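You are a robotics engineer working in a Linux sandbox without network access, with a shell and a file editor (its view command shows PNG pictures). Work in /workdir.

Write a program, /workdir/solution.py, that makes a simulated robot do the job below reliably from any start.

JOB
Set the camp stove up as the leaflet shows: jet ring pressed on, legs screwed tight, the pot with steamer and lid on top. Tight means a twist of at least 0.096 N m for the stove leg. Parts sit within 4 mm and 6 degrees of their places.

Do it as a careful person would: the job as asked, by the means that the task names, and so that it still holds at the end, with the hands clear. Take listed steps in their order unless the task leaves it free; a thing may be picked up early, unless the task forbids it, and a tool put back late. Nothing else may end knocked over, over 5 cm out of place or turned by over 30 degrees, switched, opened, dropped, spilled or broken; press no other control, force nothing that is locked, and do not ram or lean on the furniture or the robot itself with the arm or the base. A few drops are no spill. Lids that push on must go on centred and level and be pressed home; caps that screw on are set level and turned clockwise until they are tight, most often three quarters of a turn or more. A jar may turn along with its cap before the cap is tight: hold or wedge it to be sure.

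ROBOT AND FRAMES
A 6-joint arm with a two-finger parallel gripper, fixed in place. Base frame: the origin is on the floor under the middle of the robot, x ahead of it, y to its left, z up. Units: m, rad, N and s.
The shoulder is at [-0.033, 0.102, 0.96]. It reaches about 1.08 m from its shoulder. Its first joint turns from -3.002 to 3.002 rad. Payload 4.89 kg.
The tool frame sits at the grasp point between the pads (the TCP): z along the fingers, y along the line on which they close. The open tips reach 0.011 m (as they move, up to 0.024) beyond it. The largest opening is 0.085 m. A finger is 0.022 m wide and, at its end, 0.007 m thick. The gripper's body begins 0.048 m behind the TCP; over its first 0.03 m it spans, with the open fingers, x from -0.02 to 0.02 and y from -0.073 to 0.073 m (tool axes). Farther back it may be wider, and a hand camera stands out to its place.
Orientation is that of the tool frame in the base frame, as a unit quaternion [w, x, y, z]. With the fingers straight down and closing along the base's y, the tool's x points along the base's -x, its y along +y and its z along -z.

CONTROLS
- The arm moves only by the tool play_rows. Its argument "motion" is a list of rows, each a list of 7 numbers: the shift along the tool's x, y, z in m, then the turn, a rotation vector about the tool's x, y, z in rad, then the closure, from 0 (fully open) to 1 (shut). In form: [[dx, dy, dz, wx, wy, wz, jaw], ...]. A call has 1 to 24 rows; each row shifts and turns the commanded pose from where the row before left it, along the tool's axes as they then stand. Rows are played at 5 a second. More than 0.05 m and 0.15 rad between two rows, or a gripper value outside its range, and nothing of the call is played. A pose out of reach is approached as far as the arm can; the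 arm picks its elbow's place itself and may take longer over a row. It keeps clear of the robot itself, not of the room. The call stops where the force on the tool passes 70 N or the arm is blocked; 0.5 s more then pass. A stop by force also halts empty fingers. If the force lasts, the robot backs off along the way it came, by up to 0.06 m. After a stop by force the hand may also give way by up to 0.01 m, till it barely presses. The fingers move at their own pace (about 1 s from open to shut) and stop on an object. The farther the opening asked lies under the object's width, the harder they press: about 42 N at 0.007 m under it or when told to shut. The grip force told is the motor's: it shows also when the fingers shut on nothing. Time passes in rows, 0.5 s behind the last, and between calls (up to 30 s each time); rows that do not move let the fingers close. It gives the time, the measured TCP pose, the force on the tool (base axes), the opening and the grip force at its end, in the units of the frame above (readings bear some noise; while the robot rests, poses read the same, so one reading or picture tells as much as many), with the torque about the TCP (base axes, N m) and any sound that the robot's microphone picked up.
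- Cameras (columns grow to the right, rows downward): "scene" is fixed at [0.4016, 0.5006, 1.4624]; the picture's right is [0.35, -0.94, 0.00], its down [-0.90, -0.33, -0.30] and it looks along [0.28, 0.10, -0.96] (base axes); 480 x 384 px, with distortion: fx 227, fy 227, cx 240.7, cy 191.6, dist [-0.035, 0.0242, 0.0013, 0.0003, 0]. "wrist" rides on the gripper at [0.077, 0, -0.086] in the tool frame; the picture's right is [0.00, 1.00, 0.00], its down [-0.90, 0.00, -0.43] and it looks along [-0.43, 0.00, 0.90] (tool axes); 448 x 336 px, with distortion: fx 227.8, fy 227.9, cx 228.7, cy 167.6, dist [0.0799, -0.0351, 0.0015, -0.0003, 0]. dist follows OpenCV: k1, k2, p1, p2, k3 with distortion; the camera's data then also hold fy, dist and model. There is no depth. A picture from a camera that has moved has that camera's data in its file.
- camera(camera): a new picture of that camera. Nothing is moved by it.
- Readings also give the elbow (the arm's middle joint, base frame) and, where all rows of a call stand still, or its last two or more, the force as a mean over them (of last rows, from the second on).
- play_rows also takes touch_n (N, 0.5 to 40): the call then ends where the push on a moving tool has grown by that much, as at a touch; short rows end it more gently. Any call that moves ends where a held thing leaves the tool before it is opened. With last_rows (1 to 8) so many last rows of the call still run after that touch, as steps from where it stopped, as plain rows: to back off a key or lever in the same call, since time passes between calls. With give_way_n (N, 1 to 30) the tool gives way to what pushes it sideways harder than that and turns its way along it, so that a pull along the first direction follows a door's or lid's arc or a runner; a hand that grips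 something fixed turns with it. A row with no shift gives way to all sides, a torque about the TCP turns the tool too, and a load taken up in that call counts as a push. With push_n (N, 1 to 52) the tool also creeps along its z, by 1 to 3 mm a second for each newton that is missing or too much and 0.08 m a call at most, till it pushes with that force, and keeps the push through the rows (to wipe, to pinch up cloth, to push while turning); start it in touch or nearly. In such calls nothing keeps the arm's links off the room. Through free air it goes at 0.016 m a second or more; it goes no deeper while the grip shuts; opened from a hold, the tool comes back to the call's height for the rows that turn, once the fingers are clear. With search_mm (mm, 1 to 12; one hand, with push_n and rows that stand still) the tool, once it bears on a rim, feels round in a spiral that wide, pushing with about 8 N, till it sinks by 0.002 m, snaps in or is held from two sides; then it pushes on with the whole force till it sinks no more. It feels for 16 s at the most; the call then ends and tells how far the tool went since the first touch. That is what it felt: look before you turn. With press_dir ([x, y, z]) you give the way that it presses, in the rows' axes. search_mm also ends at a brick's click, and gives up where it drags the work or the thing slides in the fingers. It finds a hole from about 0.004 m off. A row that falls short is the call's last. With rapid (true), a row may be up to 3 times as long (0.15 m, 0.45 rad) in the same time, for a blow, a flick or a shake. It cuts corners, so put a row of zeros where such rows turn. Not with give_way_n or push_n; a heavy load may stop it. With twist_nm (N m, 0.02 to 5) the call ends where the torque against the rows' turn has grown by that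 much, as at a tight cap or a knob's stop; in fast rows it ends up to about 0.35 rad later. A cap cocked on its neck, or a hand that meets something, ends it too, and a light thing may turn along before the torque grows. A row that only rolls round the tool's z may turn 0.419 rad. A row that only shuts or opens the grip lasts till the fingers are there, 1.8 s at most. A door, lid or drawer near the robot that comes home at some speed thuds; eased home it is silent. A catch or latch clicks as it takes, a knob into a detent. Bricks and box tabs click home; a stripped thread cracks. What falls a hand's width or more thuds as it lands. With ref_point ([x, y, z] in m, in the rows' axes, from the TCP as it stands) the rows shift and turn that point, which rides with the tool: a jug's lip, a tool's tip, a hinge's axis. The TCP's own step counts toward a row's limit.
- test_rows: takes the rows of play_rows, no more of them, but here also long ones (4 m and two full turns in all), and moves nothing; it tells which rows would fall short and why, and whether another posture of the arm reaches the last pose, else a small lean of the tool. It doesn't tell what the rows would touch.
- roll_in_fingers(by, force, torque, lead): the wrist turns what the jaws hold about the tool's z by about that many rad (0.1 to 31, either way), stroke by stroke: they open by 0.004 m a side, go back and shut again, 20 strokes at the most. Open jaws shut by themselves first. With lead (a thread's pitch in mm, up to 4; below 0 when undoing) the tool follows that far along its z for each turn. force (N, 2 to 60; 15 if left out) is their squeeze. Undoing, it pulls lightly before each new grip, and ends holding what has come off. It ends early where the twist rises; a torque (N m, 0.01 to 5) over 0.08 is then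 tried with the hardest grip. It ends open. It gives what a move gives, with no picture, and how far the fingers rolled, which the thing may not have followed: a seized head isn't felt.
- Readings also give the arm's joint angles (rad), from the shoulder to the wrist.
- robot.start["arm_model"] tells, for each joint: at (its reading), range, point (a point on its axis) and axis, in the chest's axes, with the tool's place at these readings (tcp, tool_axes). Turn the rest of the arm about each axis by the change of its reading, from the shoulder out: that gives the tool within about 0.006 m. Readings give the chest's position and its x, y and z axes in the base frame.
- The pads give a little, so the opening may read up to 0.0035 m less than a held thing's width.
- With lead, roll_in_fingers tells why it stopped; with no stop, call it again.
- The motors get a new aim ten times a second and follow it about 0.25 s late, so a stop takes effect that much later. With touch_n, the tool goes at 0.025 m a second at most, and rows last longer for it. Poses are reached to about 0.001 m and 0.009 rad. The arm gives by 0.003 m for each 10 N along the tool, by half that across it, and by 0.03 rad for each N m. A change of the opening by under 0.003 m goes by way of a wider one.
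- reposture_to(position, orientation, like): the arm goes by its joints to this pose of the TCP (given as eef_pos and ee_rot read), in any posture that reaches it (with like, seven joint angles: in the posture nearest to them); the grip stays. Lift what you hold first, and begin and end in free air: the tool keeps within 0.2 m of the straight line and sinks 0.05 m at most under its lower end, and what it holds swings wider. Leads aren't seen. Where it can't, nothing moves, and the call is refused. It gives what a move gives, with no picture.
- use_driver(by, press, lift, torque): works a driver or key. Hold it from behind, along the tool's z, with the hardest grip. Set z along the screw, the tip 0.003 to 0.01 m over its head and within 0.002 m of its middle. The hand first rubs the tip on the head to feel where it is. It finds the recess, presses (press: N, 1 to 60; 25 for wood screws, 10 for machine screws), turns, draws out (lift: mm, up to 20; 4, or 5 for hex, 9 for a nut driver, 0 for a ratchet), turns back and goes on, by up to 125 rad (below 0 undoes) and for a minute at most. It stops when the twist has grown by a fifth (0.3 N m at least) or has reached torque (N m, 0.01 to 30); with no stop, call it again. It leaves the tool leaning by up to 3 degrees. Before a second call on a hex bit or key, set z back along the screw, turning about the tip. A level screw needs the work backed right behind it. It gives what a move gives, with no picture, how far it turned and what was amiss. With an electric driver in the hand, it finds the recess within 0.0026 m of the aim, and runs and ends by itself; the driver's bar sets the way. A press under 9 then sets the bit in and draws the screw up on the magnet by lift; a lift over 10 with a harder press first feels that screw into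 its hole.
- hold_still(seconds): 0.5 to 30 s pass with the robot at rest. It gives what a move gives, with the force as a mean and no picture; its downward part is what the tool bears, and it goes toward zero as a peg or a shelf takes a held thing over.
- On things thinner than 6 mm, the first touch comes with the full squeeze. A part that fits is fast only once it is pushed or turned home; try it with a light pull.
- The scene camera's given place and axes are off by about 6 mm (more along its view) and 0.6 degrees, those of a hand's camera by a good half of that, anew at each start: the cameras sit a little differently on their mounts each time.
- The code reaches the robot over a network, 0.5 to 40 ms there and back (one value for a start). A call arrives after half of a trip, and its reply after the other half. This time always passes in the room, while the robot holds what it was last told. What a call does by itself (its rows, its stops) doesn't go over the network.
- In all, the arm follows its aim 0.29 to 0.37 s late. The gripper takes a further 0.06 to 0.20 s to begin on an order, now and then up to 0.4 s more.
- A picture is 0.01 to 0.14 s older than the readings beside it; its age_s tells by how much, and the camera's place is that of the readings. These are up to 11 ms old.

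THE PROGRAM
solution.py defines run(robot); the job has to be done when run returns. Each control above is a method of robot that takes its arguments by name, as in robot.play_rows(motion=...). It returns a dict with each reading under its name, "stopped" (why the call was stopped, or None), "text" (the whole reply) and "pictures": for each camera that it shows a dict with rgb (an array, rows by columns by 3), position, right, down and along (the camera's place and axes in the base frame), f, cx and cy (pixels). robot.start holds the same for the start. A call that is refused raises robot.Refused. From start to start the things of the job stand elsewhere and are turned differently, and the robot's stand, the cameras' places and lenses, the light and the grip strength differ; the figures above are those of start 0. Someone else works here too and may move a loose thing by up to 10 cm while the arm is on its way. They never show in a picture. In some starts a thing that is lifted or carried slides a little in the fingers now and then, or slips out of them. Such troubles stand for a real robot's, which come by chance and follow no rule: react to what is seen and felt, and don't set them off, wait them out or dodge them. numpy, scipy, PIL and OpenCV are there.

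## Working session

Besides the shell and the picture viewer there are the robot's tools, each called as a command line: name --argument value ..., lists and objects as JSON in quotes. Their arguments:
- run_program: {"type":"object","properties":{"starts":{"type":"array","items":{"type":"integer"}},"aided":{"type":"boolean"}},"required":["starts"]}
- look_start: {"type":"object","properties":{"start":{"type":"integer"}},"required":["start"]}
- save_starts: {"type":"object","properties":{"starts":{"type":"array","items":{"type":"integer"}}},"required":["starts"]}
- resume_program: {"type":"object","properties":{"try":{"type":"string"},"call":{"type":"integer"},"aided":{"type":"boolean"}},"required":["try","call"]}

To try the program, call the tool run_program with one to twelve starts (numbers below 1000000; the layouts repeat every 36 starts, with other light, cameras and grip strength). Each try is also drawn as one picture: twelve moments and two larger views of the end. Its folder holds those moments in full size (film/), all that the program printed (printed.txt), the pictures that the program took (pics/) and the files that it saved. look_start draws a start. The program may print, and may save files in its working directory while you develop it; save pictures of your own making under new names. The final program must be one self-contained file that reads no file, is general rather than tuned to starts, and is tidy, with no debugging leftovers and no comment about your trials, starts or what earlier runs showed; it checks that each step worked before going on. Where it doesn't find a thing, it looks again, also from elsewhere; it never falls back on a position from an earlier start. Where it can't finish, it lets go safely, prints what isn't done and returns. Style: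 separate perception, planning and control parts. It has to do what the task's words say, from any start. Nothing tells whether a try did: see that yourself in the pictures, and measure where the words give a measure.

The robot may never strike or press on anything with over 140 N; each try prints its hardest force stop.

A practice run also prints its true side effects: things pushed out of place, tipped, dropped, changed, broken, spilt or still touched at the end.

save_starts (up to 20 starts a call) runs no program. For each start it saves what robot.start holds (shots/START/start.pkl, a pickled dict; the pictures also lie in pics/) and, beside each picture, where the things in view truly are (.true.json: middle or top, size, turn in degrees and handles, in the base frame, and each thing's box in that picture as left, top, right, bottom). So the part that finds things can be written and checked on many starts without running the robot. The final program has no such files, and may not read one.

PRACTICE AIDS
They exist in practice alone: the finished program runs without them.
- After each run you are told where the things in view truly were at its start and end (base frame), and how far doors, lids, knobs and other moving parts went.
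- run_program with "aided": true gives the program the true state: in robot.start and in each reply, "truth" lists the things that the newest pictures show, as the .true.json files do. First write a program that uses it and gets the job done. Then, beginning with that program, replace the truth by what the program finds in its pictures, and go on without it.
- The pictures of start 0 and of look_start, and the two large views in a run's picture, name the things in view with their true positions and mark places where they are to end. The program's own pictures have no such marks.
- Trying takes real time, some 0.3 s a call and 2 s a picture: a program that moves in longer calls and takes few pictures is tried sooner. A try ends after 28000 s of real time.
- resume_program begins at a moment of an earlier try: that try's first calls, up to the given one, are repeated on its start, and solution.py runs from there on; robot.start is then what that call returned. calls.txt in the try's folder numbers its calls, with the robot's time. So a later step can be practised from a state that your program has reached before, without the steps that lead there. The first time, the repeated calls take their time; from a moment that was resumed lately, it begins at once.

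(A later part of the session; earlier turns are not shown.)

```bash
cd /workdir; cat src/e_job.py
```

```text
# ======================================================================================
# The job
# ======================================================================================

class Assembly:
    """Puts the parts on one after the other, and checks each before it goes on."""

    TRIES = 6
    TIGHT = 0.11  # N m; a leg counts as tight from 0.096
    RESTS_ON = {WICK: BURNER, RING: BURNER, STEAMER: POT, LID: STEAMER}

    def __init__(self, robot):
        self.arm = Arm(robot)
        self.kinematics = Kinematics(robot.start)
        self.scene = Scene()
        self.planner = Planner(self.kinematics, self.scene)
        self.eyes = Eyes(self.scene)
        self.load = None   # the part in the fingers, in the tool frame
        self.failed = []   # yaws with which the present part could not be gripped
        self.to_do = [BURNER, WICK, RING, LEG, LEG, LEG, SHIELD, TRIVET, POT, STEAMER, LID]

    # ---- looking

    def travel(self, goal):
        opening = self.arm.opening if self.load else FULL_OPENING
        self.arm.move(*self.planner.route(self.arm.aim, goal, opening, self.load))

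    def look(self):
        return self.eyes.take(self.arm.picture(), self.arm.pose.p, self.arm.R, self.arm.opening)

    def look_at(self, point, turn=0.0, lean=0.0, distance=0.22):
        self.travel(self.planner.view(point, self.kinematics.azimuth(point) + turn, lean, distance))
        return self.look()

    def overview(self, shift):
        views = []
        for pose in self.planner.survey_poses(self.arm.aim, shift):
            self.arm.move(self.kinematics.pulled_in(self.arm.aim.at_height(pose.p[2])), pose)
            views.append(self.look())
        return views

    def survey(self, wanted):
        """Look over the whole table, and from more places while something is missing."""
        views = []
        for shift in (0.0, 0.2, -0.2):
            views += self.overview(shift)
            wanted = self.eyes.search(views, wanted)
            if not wanted and self.scene.easel:
                break
        if wanted:
            raise Setback("not found: " + ", ".join(sorted(kind.name for kind in wanted)))
        return views

    def learn_the_scene(self):
        far = self.survey({FOOT, HOLDER, *self.to_do} - {LEG})
        foot = self.scene.loose[FOOT].p + FOOT.height * UP
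        close = [self.look_at(foot, turn, lean) for turn, lean in ((-1.4, 0.0), (0.0, 0.25), (1.4, 0.0), (0.0, -0.2))]
        self.eyes.calibrate(far, close)
        self.scene.spots = [thing.p for kind, thing in self.scene.loose.items() if kind in self.to_do]

    def find_again(self, kind):
        """Look for a thing that is not where it was, first nearby and then everywhere."""
        last = self.scene.loose[kind].p
        for turn in (0.0, 0.9, -0.9):
            views = [self.look_at(last, turn, distance=0.36)]
            if not self.eyes.search(views, {kind}):
                break
        else:
            views = self.survey({kind})
        self.eyes.sharpen(kind, views)

    def find_fallen(self, kind):
        """Look for a part that may lie anyhow: round its last place first, and then over the whole table."""
        last = self.scene.loose[kind].middle
        far = [self.look_at(last, turn, lean, 0.35) for turn, lean in ((0.0, -0.15), (1.2, 0.15), (-1.2, 0.15))]
        for reach in (0.11, 0.44):
            for guess in self.eyes.search_fallen(kind, far, last, reach)[:3]:
                self.scene.loose[kind] = guess
                close = [self.look_at(guess.middle, turn, 0.1) for turn in (-0.8, 0.8)]
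                confirmed = self.eyes.search_fallen(kind, far[:3] + close, guess.middle, 0.0)
                if confirmed:
                    self.scene.loose[kind] = confirmed[0]
                    return
            far += self.overview(0.0)
        raise Setback(f"the {kind.name} is lost")

    # ---- picking

    def next_peg(self):
        return min(self.scene.pegs, key=lambda peg: level_distance(self.scene.leg_on_peg(peg).p,
                                                                    self.kinematics.shoulder))

    def source(self, kind):
        """The part of this kind that is to be taken next."""
        return self.scene.loose.get(kind) or self.scene.leg_on_peg(self.next_peg())

    def strike_off(self, kind):
        """Remove the part that is to be taken next from the scene, and return it."""
        thing = self.source(kind)
        if self.scene.loose.pop(kind, None) is None:
            self.scene.pegs.remove(self.next_peg())
        return thing

    def drift(self, kind):
        """Look at the part from where the hand is; returns how far it has moved, which is infinite if it is gone."""
        before = self.source(kind)
        if not self.eyes.update(kind if kind in self.scene.loose else HOLDER, self.look()):
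            return np.inf
        now = self.source(kind)
        return level_distance(now.p, before.p) + 0.04 * abs(wrap(now.yaw - before.yaw))

    def hover(self, thing, grasp, gap=LOOK_GAP):
        """Go to where the open fingers are this much higher than they need be to clear the thing."""
        self.arm.set_opening(FULL_OPENING, wait=False)
        self.travel(grasp.shifted((clear_height(thing, grasp) + gap) * UP))

    def come_close(self, thing, grasp):
        """From hovering, narrow the fingers and bring them down to just over the thing."""
        arm = self.arm
        arm.set_opening(approach_opening(thing.kind))
        arm.move(grasp.at_height(arm.aim.p[2]))
        if arm.lower(arm.aim.p[2] - grasp.p[2] - clear_height(thing, grasp) - 3 * MM, force=5):
            self.failed.append(grasp.yaw)
            raise Setback(f"the hand has met something over the {thing.kind.name}")

    def approach(self, kind):
        """Bring the open fingers to just over the part, having seen it from there; returns the grasp."""
        for _ in range(8):
            planned = self.source(kind)
            grasp = self.planner.grasp(planned, self.failed)
            self.hover(planned, grasp)
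            drift = self.drift(kind)
            if drift == np.inf:
                self.find_again(kind if kind in self.scene.loose else HOLDER)
            elif drift < 6 * MM:
                self.come_close(planned, adjusted_grasp(grasp, planned, self.source(kind)))
                if self.drift(kind) < 3 * MM:
                    return adjusted_grasp(grasp, planned, self.source(kind))
        raise Setback(f"the {kind.name} was not seen well enough to grip it")

    def close_on(self, thing, grasp, leeway=4 * MM):
        """Come down round a thing and grip it; returns whether the hand got there and the width is right."""
        arm, height = self.arm, clear_height(thing, grasp)
        arm.settle(grasp.shifted(height * UP), tolerance=MM)
        if arm.lower(height, force=5) and arm.pose.p[2] > grasp.p[2] + leeway / 2:
            return False
        arm.set_opening(0.0)
        return arm.opening > max(MM, thing.kind.width / 3) and -leeway < arm.opening - thing.kind.width < leeway

    def take(self, kind, grasp, leeway=4 * MM):
        """Grip the part that the fingers hover over, and lift it."""
        thing = self.source(kind)
        if not self.close_on(thing, grasp, leeway):
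            self.failed.append(grasp.yaw)
            raise Setback(f"the {kind.name} could not be gripped")
        load = self.strike_off(kind).seen_from(self.arm.pose.p, self.arm.R)
        self.load = load.moved(dy=thing.seen_from(grasp.p, grasp.R).p[1] - load.p[1])
        self.arm.move(self.arm.aim.shifted((15 * MM + clear_height(thing, grasp) / 2) * UP), step=12 * MM)

    # ---- placing

    def next_seat(self, kind):
        """Where the part belongs, in the foot's frame. Legs go on from the farthest stud."""
        if kind is not LEG:
            below = [part.p for part in self.scene.fitted if part.kind is self.RESTS_ON.get(kind)]
            return np.array([*(below[0][:2] if below else (0, 0)), kind.seat])
        free = [seat for seat in STUD_CIRCLE * heading(THIRDS) + LEG.seat * UP
                if all(level_distance(seat, part.p) > 0.02 for part in self.scene.fitted)]
        return max(free, key=lambda seat: level_distance(self.place_of(seat), self.kinematics.shoulder))

    def place_of(self, seat):
        foot = self.scene.loose[FOOT]
        return foot.p + foot.R @ seat

    def held(self):
        return self.load.carried_by(self.arm.pose.p, self.arm.R)

    def holds_something(self):
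        return self.arm.opening > self.load.kind.width / 3

    def measure_load(self, view):
        guess = self.held()
        if guess.kind is LEG and self.arm.opening < 0.75 * LEG.width:
            tips = self.arm.pose.lowest_tip(self.arm.opening) - guess.p[2]
            guess = guess.moved(dz=min(0.0, tips - LEG_SHOULDER - 3 * MM))
        seen = self.eyes.in_hand(guess, view) if self.holds_something() else None
        if seen is None:
            raise Setback(f"the {guess.kind.name} is not in the fingers as it should be")
        self.load = seen.seen_from(self.arm.pose.p, self.arm.R)

    def line_up(self, seat):
        """Bring the held part to just over its guide, having measured both it and the stove."""
        kind = self.load.kind

        def goal(yaw, height):
            yaw = aligned_yaw(self.load, self.scene.loose[FOOT], yaw)
            return placing_pose(self.load, self.place_of(seat) + (kind.entry + height) * UP, yaw)

        for _ in range(5):
            yaw = self.planner.placement(self.load, self.place_of(seat))
            before = goal(yaw, HOVER)
            self.travel(self.kinematics.pulled_in(before))
            view = self.look()
            self.measure_load(view)
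            if not self.eyes.update(FOOT, view, self.held()):
                self.find_again(FOOT)
            elif level_distance(goal(yaw, HOVER).p, before.p) < 10 * MM:
                break
        else:
            raise Setback("the stove was not seen well enough")
        for _ in range(3):
            before = goal(yaw, 5 * MM)
            self.arm.settle(before)
            self.measure_load(self.look())
            if level_distance(goal(yaw, 5 * MM).p, before.p) < 0.7 * MM:
                break

    def over_seat(self, seat):
        return self.held().p[2] - self.place_of(seat)[2]

    def insert(self, seat):
        """Lower the held part until it sits; if it catches, feel for the way in or line up anew."""
        kind, arm = self.load.kind, self.arm
        for _ in range(3):
            self.line_up(seat)
            arm.lower(self.over_seat(seat) + 4 * MM, force=3)
            if self.over_seat(seat) > kind.slack:
                arm.feel_in()
            if kind in (RING, LID):
                arm.lower(self.over_seat(seat) + 6 * MM, force=12 if kind is RING else 6, step=2 * MM)
            if kind is RING and "snap" not in arm.sounds and self.over_seat(seat) < 5 * MM:
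                arm.lower(self.over_seat(seat) + 9 * MM, force=25, step=2 * MM)
            if not self.holds_something():
                raise Setback(f"the {kind.name} has slipped out of the fingers")
            if self.over_seat(seat) < kind.slack or kind is RING and "snap" in arm.sounds:
                return
            arm.move(arm.aim.shifted((kind.entry + 15 * MM - self.over_seat(seat)) * UP), step=15 * MM)
        raise Setback(f"the {kind.name} does not go in")

    def let_go(self):
        """Open the fingers; the part is then a loose one until it is seen to sit."""
        part, self.load = self.held(), None
        self.scene.loose[part.kind] = part
        self.arm.set_opening(release_opening(part.kind))

    def withdraw(self, kind):
        clear = self.arm.aim.shifted(max(0.0, clear_height(self.scene.loose[kind], self.arm.aim) + 7 * MM) * UP)
        self.arm.move(clear, self.kinematics.pulled_in(clear.shifted(25 * MM * UP)), step=25 * MM)
        self.arm.set_opening(FULL_OPENING)

    def screw_tight(self, seat):
        """Run the leg down its thread, then twist it with the full grip.

        Returns whether the torque stayed up, and whether the leg went round often enough before that.
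        """
        arm, axis, turned = self.arm, self.place_of(seat), 0.0
        height = axis[2] + LEG.tips + finger_reach(LEG.width)
        arm.move(Pose(np.array([*axis[:2], height]), arm.aim.yaw))
        for _ in range(4):
            for angle in (31, 10):
                stopped, rolled = arm.spin(angle, 0.13)
                turned += rolled
                if stopped:
                    break
            middle = self.kinematics.posture(arm.aim)[0]
            upright = Pose(arm.aim.p, arm.aim.yaw)
            arm.move(upright, replace(upright, yaw=max(upright.yaw, middle - 1.0)))
            arm.set_opening(0.0)
            if arm.opening < LEG.width / 2:
                raise Setback("the leg is not on its stud")
            torques = [arm.twist(0.06) for _ in range(6)]
            while len(torques) < 12 and 0.04 < np.mean(torques[-5:]) < self.TIGHT:
                torques.append(arm.twist(0.06))
            arm.set_opening(release_opening(LEG))
            if np.mean(torques[-5:]) >= self.TIGHT:
                return True, turned > 4 * np.pi
        return False, False

    def unscrew(self, grasp):
        """Undo a leg that has not gone home, so that it can be set on anew."""
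        leg = self.scene.loose[LEG]
        self.hover(leg, grasp)
        self.come_close(leg, grasp)
        if self.close_on(leg, grasp):
            self.arm.spin(-31, 0.3)

    def bring_foot_within_reach(self):
        """Legs are screwed with the hand upright, so a far foot is pulled a little nearer."""
        plan = self.planner.foot_shift()
        if plan is None:
            return
        foot, (grasp, shift) = self.scene.loose[FOOT], plan
        self.hover(foot, grasp, 2 * LOOK_GAP)
        self.come_close(foot, grasp)
        if self.close_on(foot, grasp):
            self.arm.move(self.arm.aim.shifted(shift), step=5 * MM)
            self.scene.loose[FOOT] = foot.moved(*shift[:2])
        self.arm.set_opening(approach_opening(FOOT))
        self.arm.move(self.arm.aim.shifted(0.07 * UP))
        self.arm.set_opening(FULL_OPENING, wait=False)
        if not self.eyes.update(FOOT, self.look_at(self.scene.loose[FOOT].p)):
            self.find_again(FOOT)

    # ---- checking

    def sits(self, part, seat):
        place = self.place_of(seat)
        rim_height = abs(part.p[2] - place[2]) + part.kind.radius * part.tilt
        return level_distance(part.p, place) < 3.5 * MM and rim_height < 3.2 * MM and part.tilt < ASKEW

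    def inspect(self, kind, seat):
        """Look at the part just let go, from several sides if in doubt; returns whether it sits."""
        views = []
        for turn in (None, 0.9, -0.9):
            views.append(self.look() if turn is None else self.look_at(self.place_of(seat), turn, 0.3, 0.25))
            self.eyes.update(FOOT, views[-1])
            seen = self.eyes.on_stove(Thing(kind, self.place_of(seat), self.scene.loose[FOOT].R), views)
            note("inspect", kind.name, seen and (seen.p - self.place_of(seat)) / MM, seen and np.degrees(seen.tilt))
            if seen:
                self.scene.loose[kind] = seen
                if self.sits(seen, seat):
                    return True
        return False

    def count_as_fitted(self, kind, seat):
        foot, part = self.scene.loose[FOOT], self.scene.loose.pop(kind)
        if kind not in (LEG, TRIVET):
            seat = np.array([*part.seen_from(foot.p, foot.R).p[:2], seat[2]])
        self.scene.fitted.append(Thing(kind, seat))

    # ---- recovering

    def put_down(self):
        """Put the held part on a free spot of the table and let go."""
        kind = self.load.kind
        self.travel(self.planner.rest(self.load).shifted(HOVER * UP))
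        self.arm.lower(HOVER + 12 * MM, force=3)
        self.let_go()
        self.withdraw(kind)

    def free_the_hand(self):
        """Put down what is still held; else let go of whatever the fingers are on and rise from it."""
        if self.load:
            self.arm.set_opening(0.0)
            if self.holds_something():
                return self.put_down()
            lost, self.load = self.held(), None
            self.scene.loose[lost.kind] = lost.moved(dz=self.scene.table - lost.bottom)
        self.arm.set_opening(min(FULL_OPENING, self.arm.opening + 10 * MM))
        self.raise_hand(0.25)
        self.arm.set_opening(FULL_OPENING)

    def raise_hand(self, height):
        top = self.arm.aim.at_height(max(self.arm.aim.p[2], self.scene.table + height))
        self.arm.move(self.kinematics.pulled_in(self.arm.aim.towards(top, 0.4)), self.kinematics.pulled_in(top))

    def recover(self, kind):
        """After a setback: free the hand, find the part anew, and stand it on the table if it lies askew."""
        self.free_the_hand()
        self.scene.loose[kind] = self.strike_off(kind)
        for _ in range(4):
            self.find_fallen(kind)
            thing = self.scene.loose[kind]
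            note("found", kind.name, thing.middle / MM, np.degrees(thing.tilt))
            if thing.tilt < ASKEW:
                return
            grasp = self.planner.askew_grasp(thing, self.failed)
            self.hover(thing, grasp)
            self.come_close(thing, grasp)
            self.take(kind, grasp, leeway=12 * MM)
            self.put_down()
        raise Setback(f"the {kind.name} does not stay upright")

    # ---- the steps

    def fit_leg(self):
        if self.to_do.count(LEG) == 3:
            self.bring_foot_within_reach()
        self.take(LEG, self.approach(LEG))
        seat = self.next_seat(LEG)
        self.insert(seat)
        self.let_go()
        tight, run_down = self.screw_tight(seat)
        grasp = self.arm.aim
        self.withdraw(LEG)
        if not (tight and (self.inspect(LEG, seat - LEG_THREAD * UP) or run_down)):
            self.unscrew(grasp)
            raise Setback("the leg is not screwed home")
        self.count_as_fitted(LEG, seat - LEG_THREAD * UP)

    def fit_part(self, kind):
        seat = self.next_seat(kind)
        if not (self.sits(self.source(kind), seat) and (kind is not RING or "snap" in self.arm.sounds)):
            self.take(kind, self.approach(kind))
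            self.insert(seat)
            self.let_go()
            self.withdraw(kind)
            if not self.inspect(kind, seat):
                raise Setback(f"the {kind.name} does not sit as it should")
        self.count_as_fitted(kind, seat)

    def install(self, kind):
        """Fit a part, and start anew with it after a setback."""
        self.failed = []
        for attempt in range(1, self.TRIES + 1):
            try:
                if attempt > 1:
                    self.recover(kind)
                return self.fit_leg() if kind is LEG else self.fit_part(kind)
            except Setback as setback:
                print(f"Setback: {setback}.")
                note("setback", str(setback))
        raise Setback(f"the {kind.name} could not be fitted")

    def run(self):
        try:
            self.learn_the_scene()
            while self.to_do:
                self.install(self.to_do[0])
                self.to_do.pop(0)
            print("The stove is set up.")
        except Setback as setback:
            print(f"Stopped: {setback}. Not fitted: {', '.join(kind.name for kind in self.to_do)}.")
        try:
            self.free_the_hand()
            self.raise_hand(0.33)
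        except Setback as setback:
            print(f"The hand could not be cleared: {setback}.")


def run(robot):
    Assembly(robot).run()
```

```bash
cd /workdir; cat dev/rec.py; cat dev/flip.py; cat dev/drop.py; cat dev/t6.py; cat dev/ep.py; cat dev/t_ep.py; cat dev/t5.py; cat dev/recs.py; cat dev/notes.py; cat dev/lg.sh; ls runs
```

```text
import pickle as _pk, sys as _sys, traceback as _tb, time as _time
np.set_printoptions(suppress=True,precision=1,linewidth=200)
class _Rec:
    def __init__(s,r): s.r=r; s.start=r.start; s.Refused=r.Refused; s.shots=[]; s.log=open('log.txt','w'); s.last={k:v for k,v in r.start.items() if k!='pictures'}; s.n=0; s.job=None
    def where(s):
        f=_sys._getframe(2); names=[]
        while f:
            o=f.f_locals.get('self')
            if type(o).__name__=='Assembly': s.job=o; names.append(f.f_code.co_name)
            f=f.f_back
        k=s.job.to_do[0].name if s.job and s.job.to_do else '-'
        return k,[n for n in names[::-1] if n not in('run','install','look','<listcomp>','persist')]
    def __getattr__(s,name):
        def call(**k):
            kind,w=s.where(); o=getattr(s.r,name)(**k); s.n+=1
            if name=='camera':
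                pic=o['pictures'][k['camera']]; j=s.job
                state=dict(load=j.load and (j.load.kind.name,j.load.p,j.load.R),loose={a.name:(b.p,b.R) for a,b in j.scene.loose.items()},fitted=[(t.kind.name,t.p) for t in j.scene.fitted],pegs=list(j.scene.pegs),table=j.scene.table) if j else None
                s.shots.append((kind+':'+'/'.join(w),dict(pic),{**s.last,'truth':o.get('truth'),'state':state,'call':s.n}))
                pic['truth']=o.get('truth')
                tr=[(t['name'][-6:],t['centre'],t['foot_top_z'][0],t['yaw'],t['tilt']) for t in o.get('truth') or [] if 'foot_top_z' in t and 'centre' in t if kind.split()[-1] in t['name'] or 'foot' in t['name']]
                print(s.n,'PIC',len(s.shots)-1,kind,'/'.join(w),tr,file=s.log)
            else:
                s.last={a:b for a,b in o.items() if a not in('pictures','truth')}
                ex={a:b for a,b in o.items() if a not in('stopped','text','clock','eef_pos','ee_rot','wrist_force','wrist_torque','width','gripper_force','joint angles','elbow',"joints allow a turn about the tool's z of",'chest position','chest axes','truth','pictures','mean force')}
                opt={a:b for a,b in k.items() if a not in('motion','press_dir')}
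                print(s.n,o['clock'],kind,'/'.join(w),len(k.get('motion',[])),opt or '',np.array(o['eef_pos'])*1000,'q6',o['joint angles'][-1],'F',o['wrist_force'],'T',o['wrist_torque'][2],'w',round(o['width']*1000,1),(o['stopped'] or '')[:60],{a:b for a,b in ex.items() if not a.startswith('stopped')} or '',file=s.log)
            s.log.flush(); return o
        return call
def note(*a):
    if a[0]=='candidate' and not a[-1]: return
    if a[0]=='fallen': a=(*a[:2],*a[2][:3])
    t=' '.join(f'{x:.2f}' if isinstance(x,float) else str(np.round(x*(1000 if a[0]=='candidate' else 1),1)) if isinstance(x,np.ndarray) else str(x) for x in a)
    print('   #',t,file=_LOG)
_run=run
def run(robot):
    global _LOG
    r=_Rec(robot); _LOG=r.log
    try: _run(r)
    except Exception as e:
        print('EXC',r.n,repr(e)[:200]); print(_tb.format_exc(),file=r.log)
        try:
            a=r.job.arm; a.picture(); a.move(r.job.kinematics.pulled_in(a.aim.at_height(1.03))); a.picture()
        except Exception: pass
    finally:
        j=r.job; c=j.eyes.camera; sc=j.scene; _pk.dump((c.shift,c.turn,c.tint,sc.table,{},sc.easel and (sc.easel.p,sc.easel.R),sc.clutter,sc.spots),open('cal.pkl','wb'))
        r.log.close(); _pk.dump(r.shots,open('shots.pkl','wb'))

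# dev only: turn parts upside down before they are fitted, to practise the righting
def _flip(t): return t.nudged(np.zeros(3),np.pi*t.R[:,0])
_install=Assembly.install
def _inst(self,kind):
    if kind in (BURNER,RING,POT,STEAMER):
        try:
            self.approach(kind); self.raise_hand(.2); thing=self.scene.loose[kind]=_flip(self.scene.loose[kind])
            for step in range(2):
                grasp=self.planner.askew_grasp(thing,[]); self.hover(thing,grasp); self.come_close(thing,grasp); self.take(kind,grasp,leeway=12*MM); self.put_down()
                if step==0:
                    believed=self.scene.loose[kind]; self.find_fallen(kind); thing=self.scene.loose[kind]; note("found", kind.name, thing.middle / MM, np.degrees(thing.tilt))
                    if thing.R[:,2]@believed.R[:,2]<0: thing=self.scene.loose[kind]=_flip(thing)
        except Setback as e: print('flip',kind.name,str(e)[:70]); note('setback',str(e))
        try: self.recover(kind)
        except Setback as e: print('rec',kind.name,str(e)[:70]); note('setback',str(e))
        if kind in self.scene.loose: self.scene.spots=[p for p in self.scene.spots]
Assembly.install=_inst

# dev only: let parts fall in mid-carry, to practise the recovery
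_travel=Assembly.travel
def _tr(self,goal):
    if not hasattr(self,'rs'):
        st=self.arm.robot.start; self.rs=np.random.RandomState(int(abs(st['wrist_force'][0]*100+st['wrist_force'][1]*1000+st['eef_pos'][0]*1e4))+SEED)
        self.drops=set(self.rs.choice(POOL,NDROP,replace=False))
    i=11-len(self.to_do)
    if not(self.load and i in self.drops): return _travel(self,goal)
    self.drops.remove(i); arm=self.arm; kind=self.load.kind; rows=[]
    for g in self.planner.route(arm.aim,goal,arm.opening,self.load): rows+=arm._rows(g,.048)+arm._still()*(len(rows)==0)
    k=self.rs.randint(0,len(rows)); j=max(0,1-(kind.width+.008)/FULL_OPENING)
    rows=[list(r) for r in rows+arm._still(3)][:k+3]
    for r in rows[k:]: r[6]=j
    arm.jaw=j; arm._play(rows); arm._adopt_measured_pose(); arm._play(arm._still(2))
    raise Setback('TEST DROP '+kind.name)
Assembly.travel=_tr
SEED,POOL,NDROP=0,range(11),3
exec(open('/workdir/dev/ep.py').read())
import re
from multiprocessing import Pool
def one(tag):
    E,sc,sh,i,k=episode(tag); vs=[mkview(s,E.camera) for s in sh[i-4:i+1]]; known=E._others(k)
    T=[t for s in sh[i-1:i+1] for t in s[2]['truth'] if NAMES.get(t['name']) is k and 'centre' in t]
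    vs=[v for v in vs if v.clear[v.pixels(sc.loose[k].middle)]]
    b=E.search_fallen(k,vs,sc.loose[k].middle,0)
    if not b: return (k.name,tag,'none')
    t=b[0]; f=max(E._fit_fallen(vs,t.nudged(np.zeros(3),np.pi*t.R[:,0]),known),key=lambda p:p[0])[1]
    face=lambda c:sum(c.R[:,2]@(v.eye-c.middle) for v in vs[-2:])
    m,o=(t,f) if face(t)>face(f) else (f,t)   # m: top towards the camera
    a,bb=(np.array([edge_support(v,c,known) for v in vs[-2:]]).sum(0) for c in(m,o))
    pts=m.p+(np.array([r*heading(x) for r in np.linspace(.2,.75,8)*k.radius for x in np.arange(24)*np.pi/12])+k.height*UP)@m.R.T
    tex=[]; res=[]
    for v in vs:
        if m.R[:,2]@(v.eye-m.middle)/np.linalg.norm(v.eye-m.middle)>.25:
            px=v.pixels(pts); ok=v.clear[px]; tex.append(v.edges[px].max(1)[ok].mean()); B=v.brightness[px][ok]; A=np.c_[pts[ok],np.ones(ok.sum())]; res.append((B-A@np.linalg.lstsq(A,B,rcond=1e-4)[0]).std())
    return (k.name,tag,f"true {T[0]['tilt'] if T else '?'} top-to-cam tilt {np.degrees(m.tilt):.0f} d {a[0]-bb[0]:.0f}/{a[1]-bb[1]:.0f} tex {np.mean(tex):.2f} res {np.mean(res):.3f} n{len(tex)}" if tex else 'no face')
if __name__=='__main__':
    tags=[]
    for d in sorted(glob.glob('runs/02[012]*')):
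        for l in open(d+'/log.txt'):
            m=re.match(r'(\d+) PIC (\d+)',l)
            if m: i=m.group(2)
            if re.match(r'   # found (pot|burner|jet|steamer)',l): tags.append(d[5:].replace('start','')+'#'+i)
    tags=[t for t in tags if os.path.exists('runs/'+t.split('#')[0].replace('_','_start')+'/cal.pkl') and t not in('020_85#87','020_85#92','020_85#97','020_85#102','020_116#167')]
    for r in sorted(Pool(2).map(one,tags)): print(r[0][:4],r[1][2:],r[2].replace('top-to-cam tilt','/'))
exec(open('/workdir/dev/data.py').read())
def episode(tag):
    """tag like 020_85#69 : scene as at that picture"""
    r,i=tag.split('#'); d='/workdir/runs/'+r.replace('_','_start'); sh=load(d); i=int(i); E,sc=loadcal(d); st=sh[i][2]['state']
    sc.loose={KIND[k]:Thing(KIND[k],p,R) for k,(p,R) in st['loose'].items()}; sc.pegs=st['pegs']; sc.fitted=[Thing(KIND[k],p) for k,p in st['fitted']]
    return E,sc,sh,i,KIND[sh[i][0].split(':')[0]]
def parts(vs,t,known):
    out=[]
    for v in vs:
        p,d=v.visible_outline(t,[t,*known],2*MM); ev,cl=v.edge_evidence(t.p+p@t.R.T,d@t.R.T,np.zeros((1,3))); sp=v.visible_spots(t,[t,*known])
        out.append('%.2f/%.2f'%(ev.sum()/max(cl.sum(),1),v.has_colour(sp,SHAPES[t.kind].colour).mean() if len(sp) else 0))
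    return ' '.join(out)
# replay find_fallen episodes: far views (3) and the last two close views
exec(open('/workdir/dev/ep.py').read())
from multiprocessing import Pool
def eps(pat):
    for d in sorted(glob.glob('/workdir/runs/'+pat)):
        sh=load(d); tag=d.split('/')[-1].replace('start','')
        for i,s in enumerate(sh):
            if 'fallen' in s[0] and ('fallen' not in sh[i-1][0] or s[2]['call']-sh[i-1][2]['call']>5 or ('018' in tag and [x[0] for x in sh[:i]].count(s[0])%5==0)): yield f'{tag}#{i}',s[0].split(':')[0]
def one(tag):
    E,sc,sh,i,k=episode(tag); ss=sh[i:i+5]; vs=[mkview(s,E.camera) for s in ss]; aim=lambda v,r:v.eye+r*(v.tool_R@[-.28,0,.96])
    near=aim(vs[0],.35); known=E._others(k); old=[u.middle for u in known if u.kind is k]
    T=[t for s in ss[:3+2*('018' in tag)] for t in s[2]['truth'] if NAMES.get(t['name']) is k and 'centre' in t and all(level_distance(t['centre'],p)>.004 for p in old)]
    if not T: return tag+' '+k.name+' not in view'
    t=min(T,key=lambda t:level_distance(t['centre'],aim(vs[3],.22) if '018' in tag else near)); C=np.array(t['centre']); off=12*(k is TRIVET)
    DBG.clear(); E.search_fallen(k,vs[:3],near,.11); F=[x for x in DBG if x[0]=='fallen'][-1][2]
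    good=np.linalg.norm(F[:,1:4]-C*1000,axis=1)<30+off; other=np.array([min(np.linalg.norm(f[1:4]-np.array(u['centre'])*1000) for u in T) for f in F])>30+off
    DBG.clear(); b=E.search_fallen(k,[v for v in vs if v.clear[v.pixels(C)]],C+[.005,-.005,0],0); G=DBG[0][2]; fl=' flip %.0f/%.0f'%DBG[1][2:] if len(DBG)>1 else ''
    if not len(G): return tag+' '+k.name+' nothing close'
    err=np.round((np.r_[b[0].middle*1000,np.degrees(b[0].tilt)] if b else G[0,1:])-[*C*1000,t['tilt']]).astype(int)
    return f"{tag} {k.name[:7]} tilt {t['tilt']} far {F[good,0].max(initial=0):.0f}/{F[other,0].max(initial=0):.0f} close {G[0,0]:.0f}/{G[np.linalg.norm(G[:,1:]-G[0,1:],axis=1)>15,0].max(initial=0):.0f}"+fl+(' az %.0f'%np.degrees(np.arctan2(*b[0].R[1::-1,2])) if b and 45<t['tilt']<135 else '')+(f' err {err}' if abs(err[:3]).max()>2+off or abs(err[3])>3 else '')
if __name__=='__main__':
    tags=[t for t,k in eps(sys.argv[1]) if len(sys.argv)<3 or k in sys.argv[2:]]
    for o in Pool(2).imap(one,tags): print(o,flush=True)
exec(open('/workdir/dev/ep.py').read()); exec(open('/workdir/src/c_planning.py').read())
K=Kinematics(pickle.load(open('/workdir/shots/15/start.pkl','rb')))
def getk(tag):
    n=int(tag.split('_')[1].split('#')[0])%36; return Kinematics(pickle.load(open(f'/workdir/shots/{n}/start.pkl','rb')))
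def plan(tag):
    E,sc,sh,i,k=episode(tag); a=pickle.load(open('runs/'+tag.split('#')[0].replace('_','_start')+'/cal.pkl','rb')); sc.spots=a[7]; K=getk(tag)
    vs=[mkview(s,E.camera) for s in sh[i-4:i+1]]; t=E.search_fallen(k,vs,sc.loose[k].middle,0)[0]; sc.loose[k]=t; P=Planner(K,sc); az=K.azimuth(t.p)
    import time; t0=time.time(); g=P.askew_grasp(t,[]); t0=time.time()-t0; load=t.seen_from(g.p,g.R); del sc.loose[k]; r=P.rest(load); e=load.carried_by(r.p,r.R)
    D=lambda x:round(np.degrees(x))
    def q5(p):
        turn=K.posture(p)[0]; return round(float(p.R[:,2]@heading(turn+np.pi/2)),2),round(K.posture(p)[1],1)
    print(tag,k.name,'tilt',D(t.tilt),'top az',D(wrap(np.arctan2(t.R[1,2],t.R[0,2])-az)),'| grasp',D(g.yaw-az),D(g.lean),q5(g),'| rest',D(r.yaw-K.azimuth(r.p)),D(r.lean),q5(r),'tilt',D(e.tilt),'%.0fs'%t0)
if __name__=='__main__':
    for tag in sys.argv[1:]: plan(tag)
import sys,glob,re,pickle,numpy as np
NM={'burner':'brass burner','wick tube':'wick tube','jet ring':'jet ring','leg':'stove leg','wind shield':'wind shield','trivet':'trivet','pot':'enamel pot','steamer':'steamer basket','lid':'pot lid'}
for d in sorted(glob.glob(sys.argv[1])):
    sh=pickle.load(open(d+'/shots.pkl','rb')); i=0; print('\n'+d[5:]); n=0
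    for l in open(d+'/log.txt'):
        m=re.match(r'(\d+) PIC (\d+)',l)
        if m: n,i=int(m.group(1)),int(m.group(2))
        if l.startswith('   # setback') and 'TEST' not in l: print('SB',n,l[13:60].strip(),end='; ')
        m=re.match(r'   # found (.*) \[(.*)\] (.*)',l)
        if m:
            p=np.array(m.group(2).split(),float)/1000; c=[t for j in(i-1,i) for t in sh[j][2]['truth'] if t['name']==NM[m.group(1)] and 'centre' in t]
            if not c: print(f'[{n} #{i} {m.group(1)} UNLISTED/{m.group(3)}]',end=' '); continue
            t=min(c,key=lambda t:np.linalg.norm(t['centre']-p)); f=sh[i][2]['state']['loose']['stove foot'][0]
            e=(p-t['centre'])*1000; print(f"[{n} #{i} {m.group(1)[:7]} {t['tilt']}/{round(float(m.group(3)))}"+(f' err {np.round(e).astype(int)}' if abs(e).max()>2.5+11*('triv' in l) else '')+(f" z{t['foot_top_z'][0]}" if t['foot_top_z'][0]>.742 else '')+']',end=' ')
import sys,glob,re,numpy as np
G={}
for d in sorted(glob.glob(sys.argv[1])):
    L=open(d+'/log.txt').read().splitlines(); lab=''; last=''
    for l in L:
        m=re.match(r'\d+ PIC (\d+) (.*?) (\S*) \[',l)
        if m: i=m.group(1); lab=m.group(3).split('/')[-1]; kind=m.group(2); lab+=' low' if 'hover' in last else ''
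        elif l.startswith('   # update') or l.startswith('   # confirm'):
            G.setdefault((' '.join(l.split()[1:-1]),lab+(' '+kind if 'foot' in l and len(sys.argv)>2 else '')),[]).append((float(l.split()[-1]),d[-3:]+'#'+i))
        elif l.startswith('   # inspect'):
            m=re.match(r'   # inspect (.*) \[(.*)\] (.*)',l)
            if m: e=np.array(m.group(2).split(),float); G.setdefault(('~'+m.group(1),''),[]).append((np.hypot(*e[:2]),e[2],float(m.group(3)),d[-3:]+'#'+i))
            else: print(d[-3:],i,l)
        elif not l.startswith('   #'): last=l
for k,a in sorted(G.items()):
    if k[0][0]=='~': A=np.array([x[:3] for x in a]); print(k[0],len(a),'xy %.1f z %.1f..%.1f tilt %.1f'%(A[:,0].max(),A[:,1].min(),A[:,1].max(),A[:,2].max()))
    else: print(*k,len(a),'%.2f'%np.median([x[0] for x in a]),*min(a))
#!/bin/bash
# lg.sh run from to : calls of a log, short
awk -v a=$2 -v b=$3 '/^[0-9]/{n=$1} n>=a && n<=b && !/^ \[/' /workdir/runs/$1/log.txt | sed -E 's/ PIC ([0-9]+) (.*) (\S*) \[\(.*/ PIC \1 \3/; s/fit_(part|leg)\///; s/ +/ /g' | cut -c1-${4:-170}
002_start1
004_start9
005_start9
006_start9
007_start9
008_start9
009_start9
010_start9
011_start9
012_start9
013_start9
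014_start36
014_start37
014_start38
014_start39
014_start40
014_start41
014_start42
014_start43
014_start44
014_start45
014_start46
014_start47
015_start0
015_start15
015_start22
015_start5
016_start100
016_start103
016_start106
016_start72
016_start75
016_start84
016_start85
016_start86
016_start87
016_start93
016_start94
016_start97
017_start108
017_start109
017_start110
017_start111
018_start36
018_start37
018_start38
018_start39
018_start40
018_start41
019_start110
019_start112
019_start113
019_start114
019_start115
019_start85
020_start116
020_start117
020_start118
020_start119
020_start120
020_start85
021_start121
021_start122
021_start123
022_start122
022_start123
022_start124
022_start125
```

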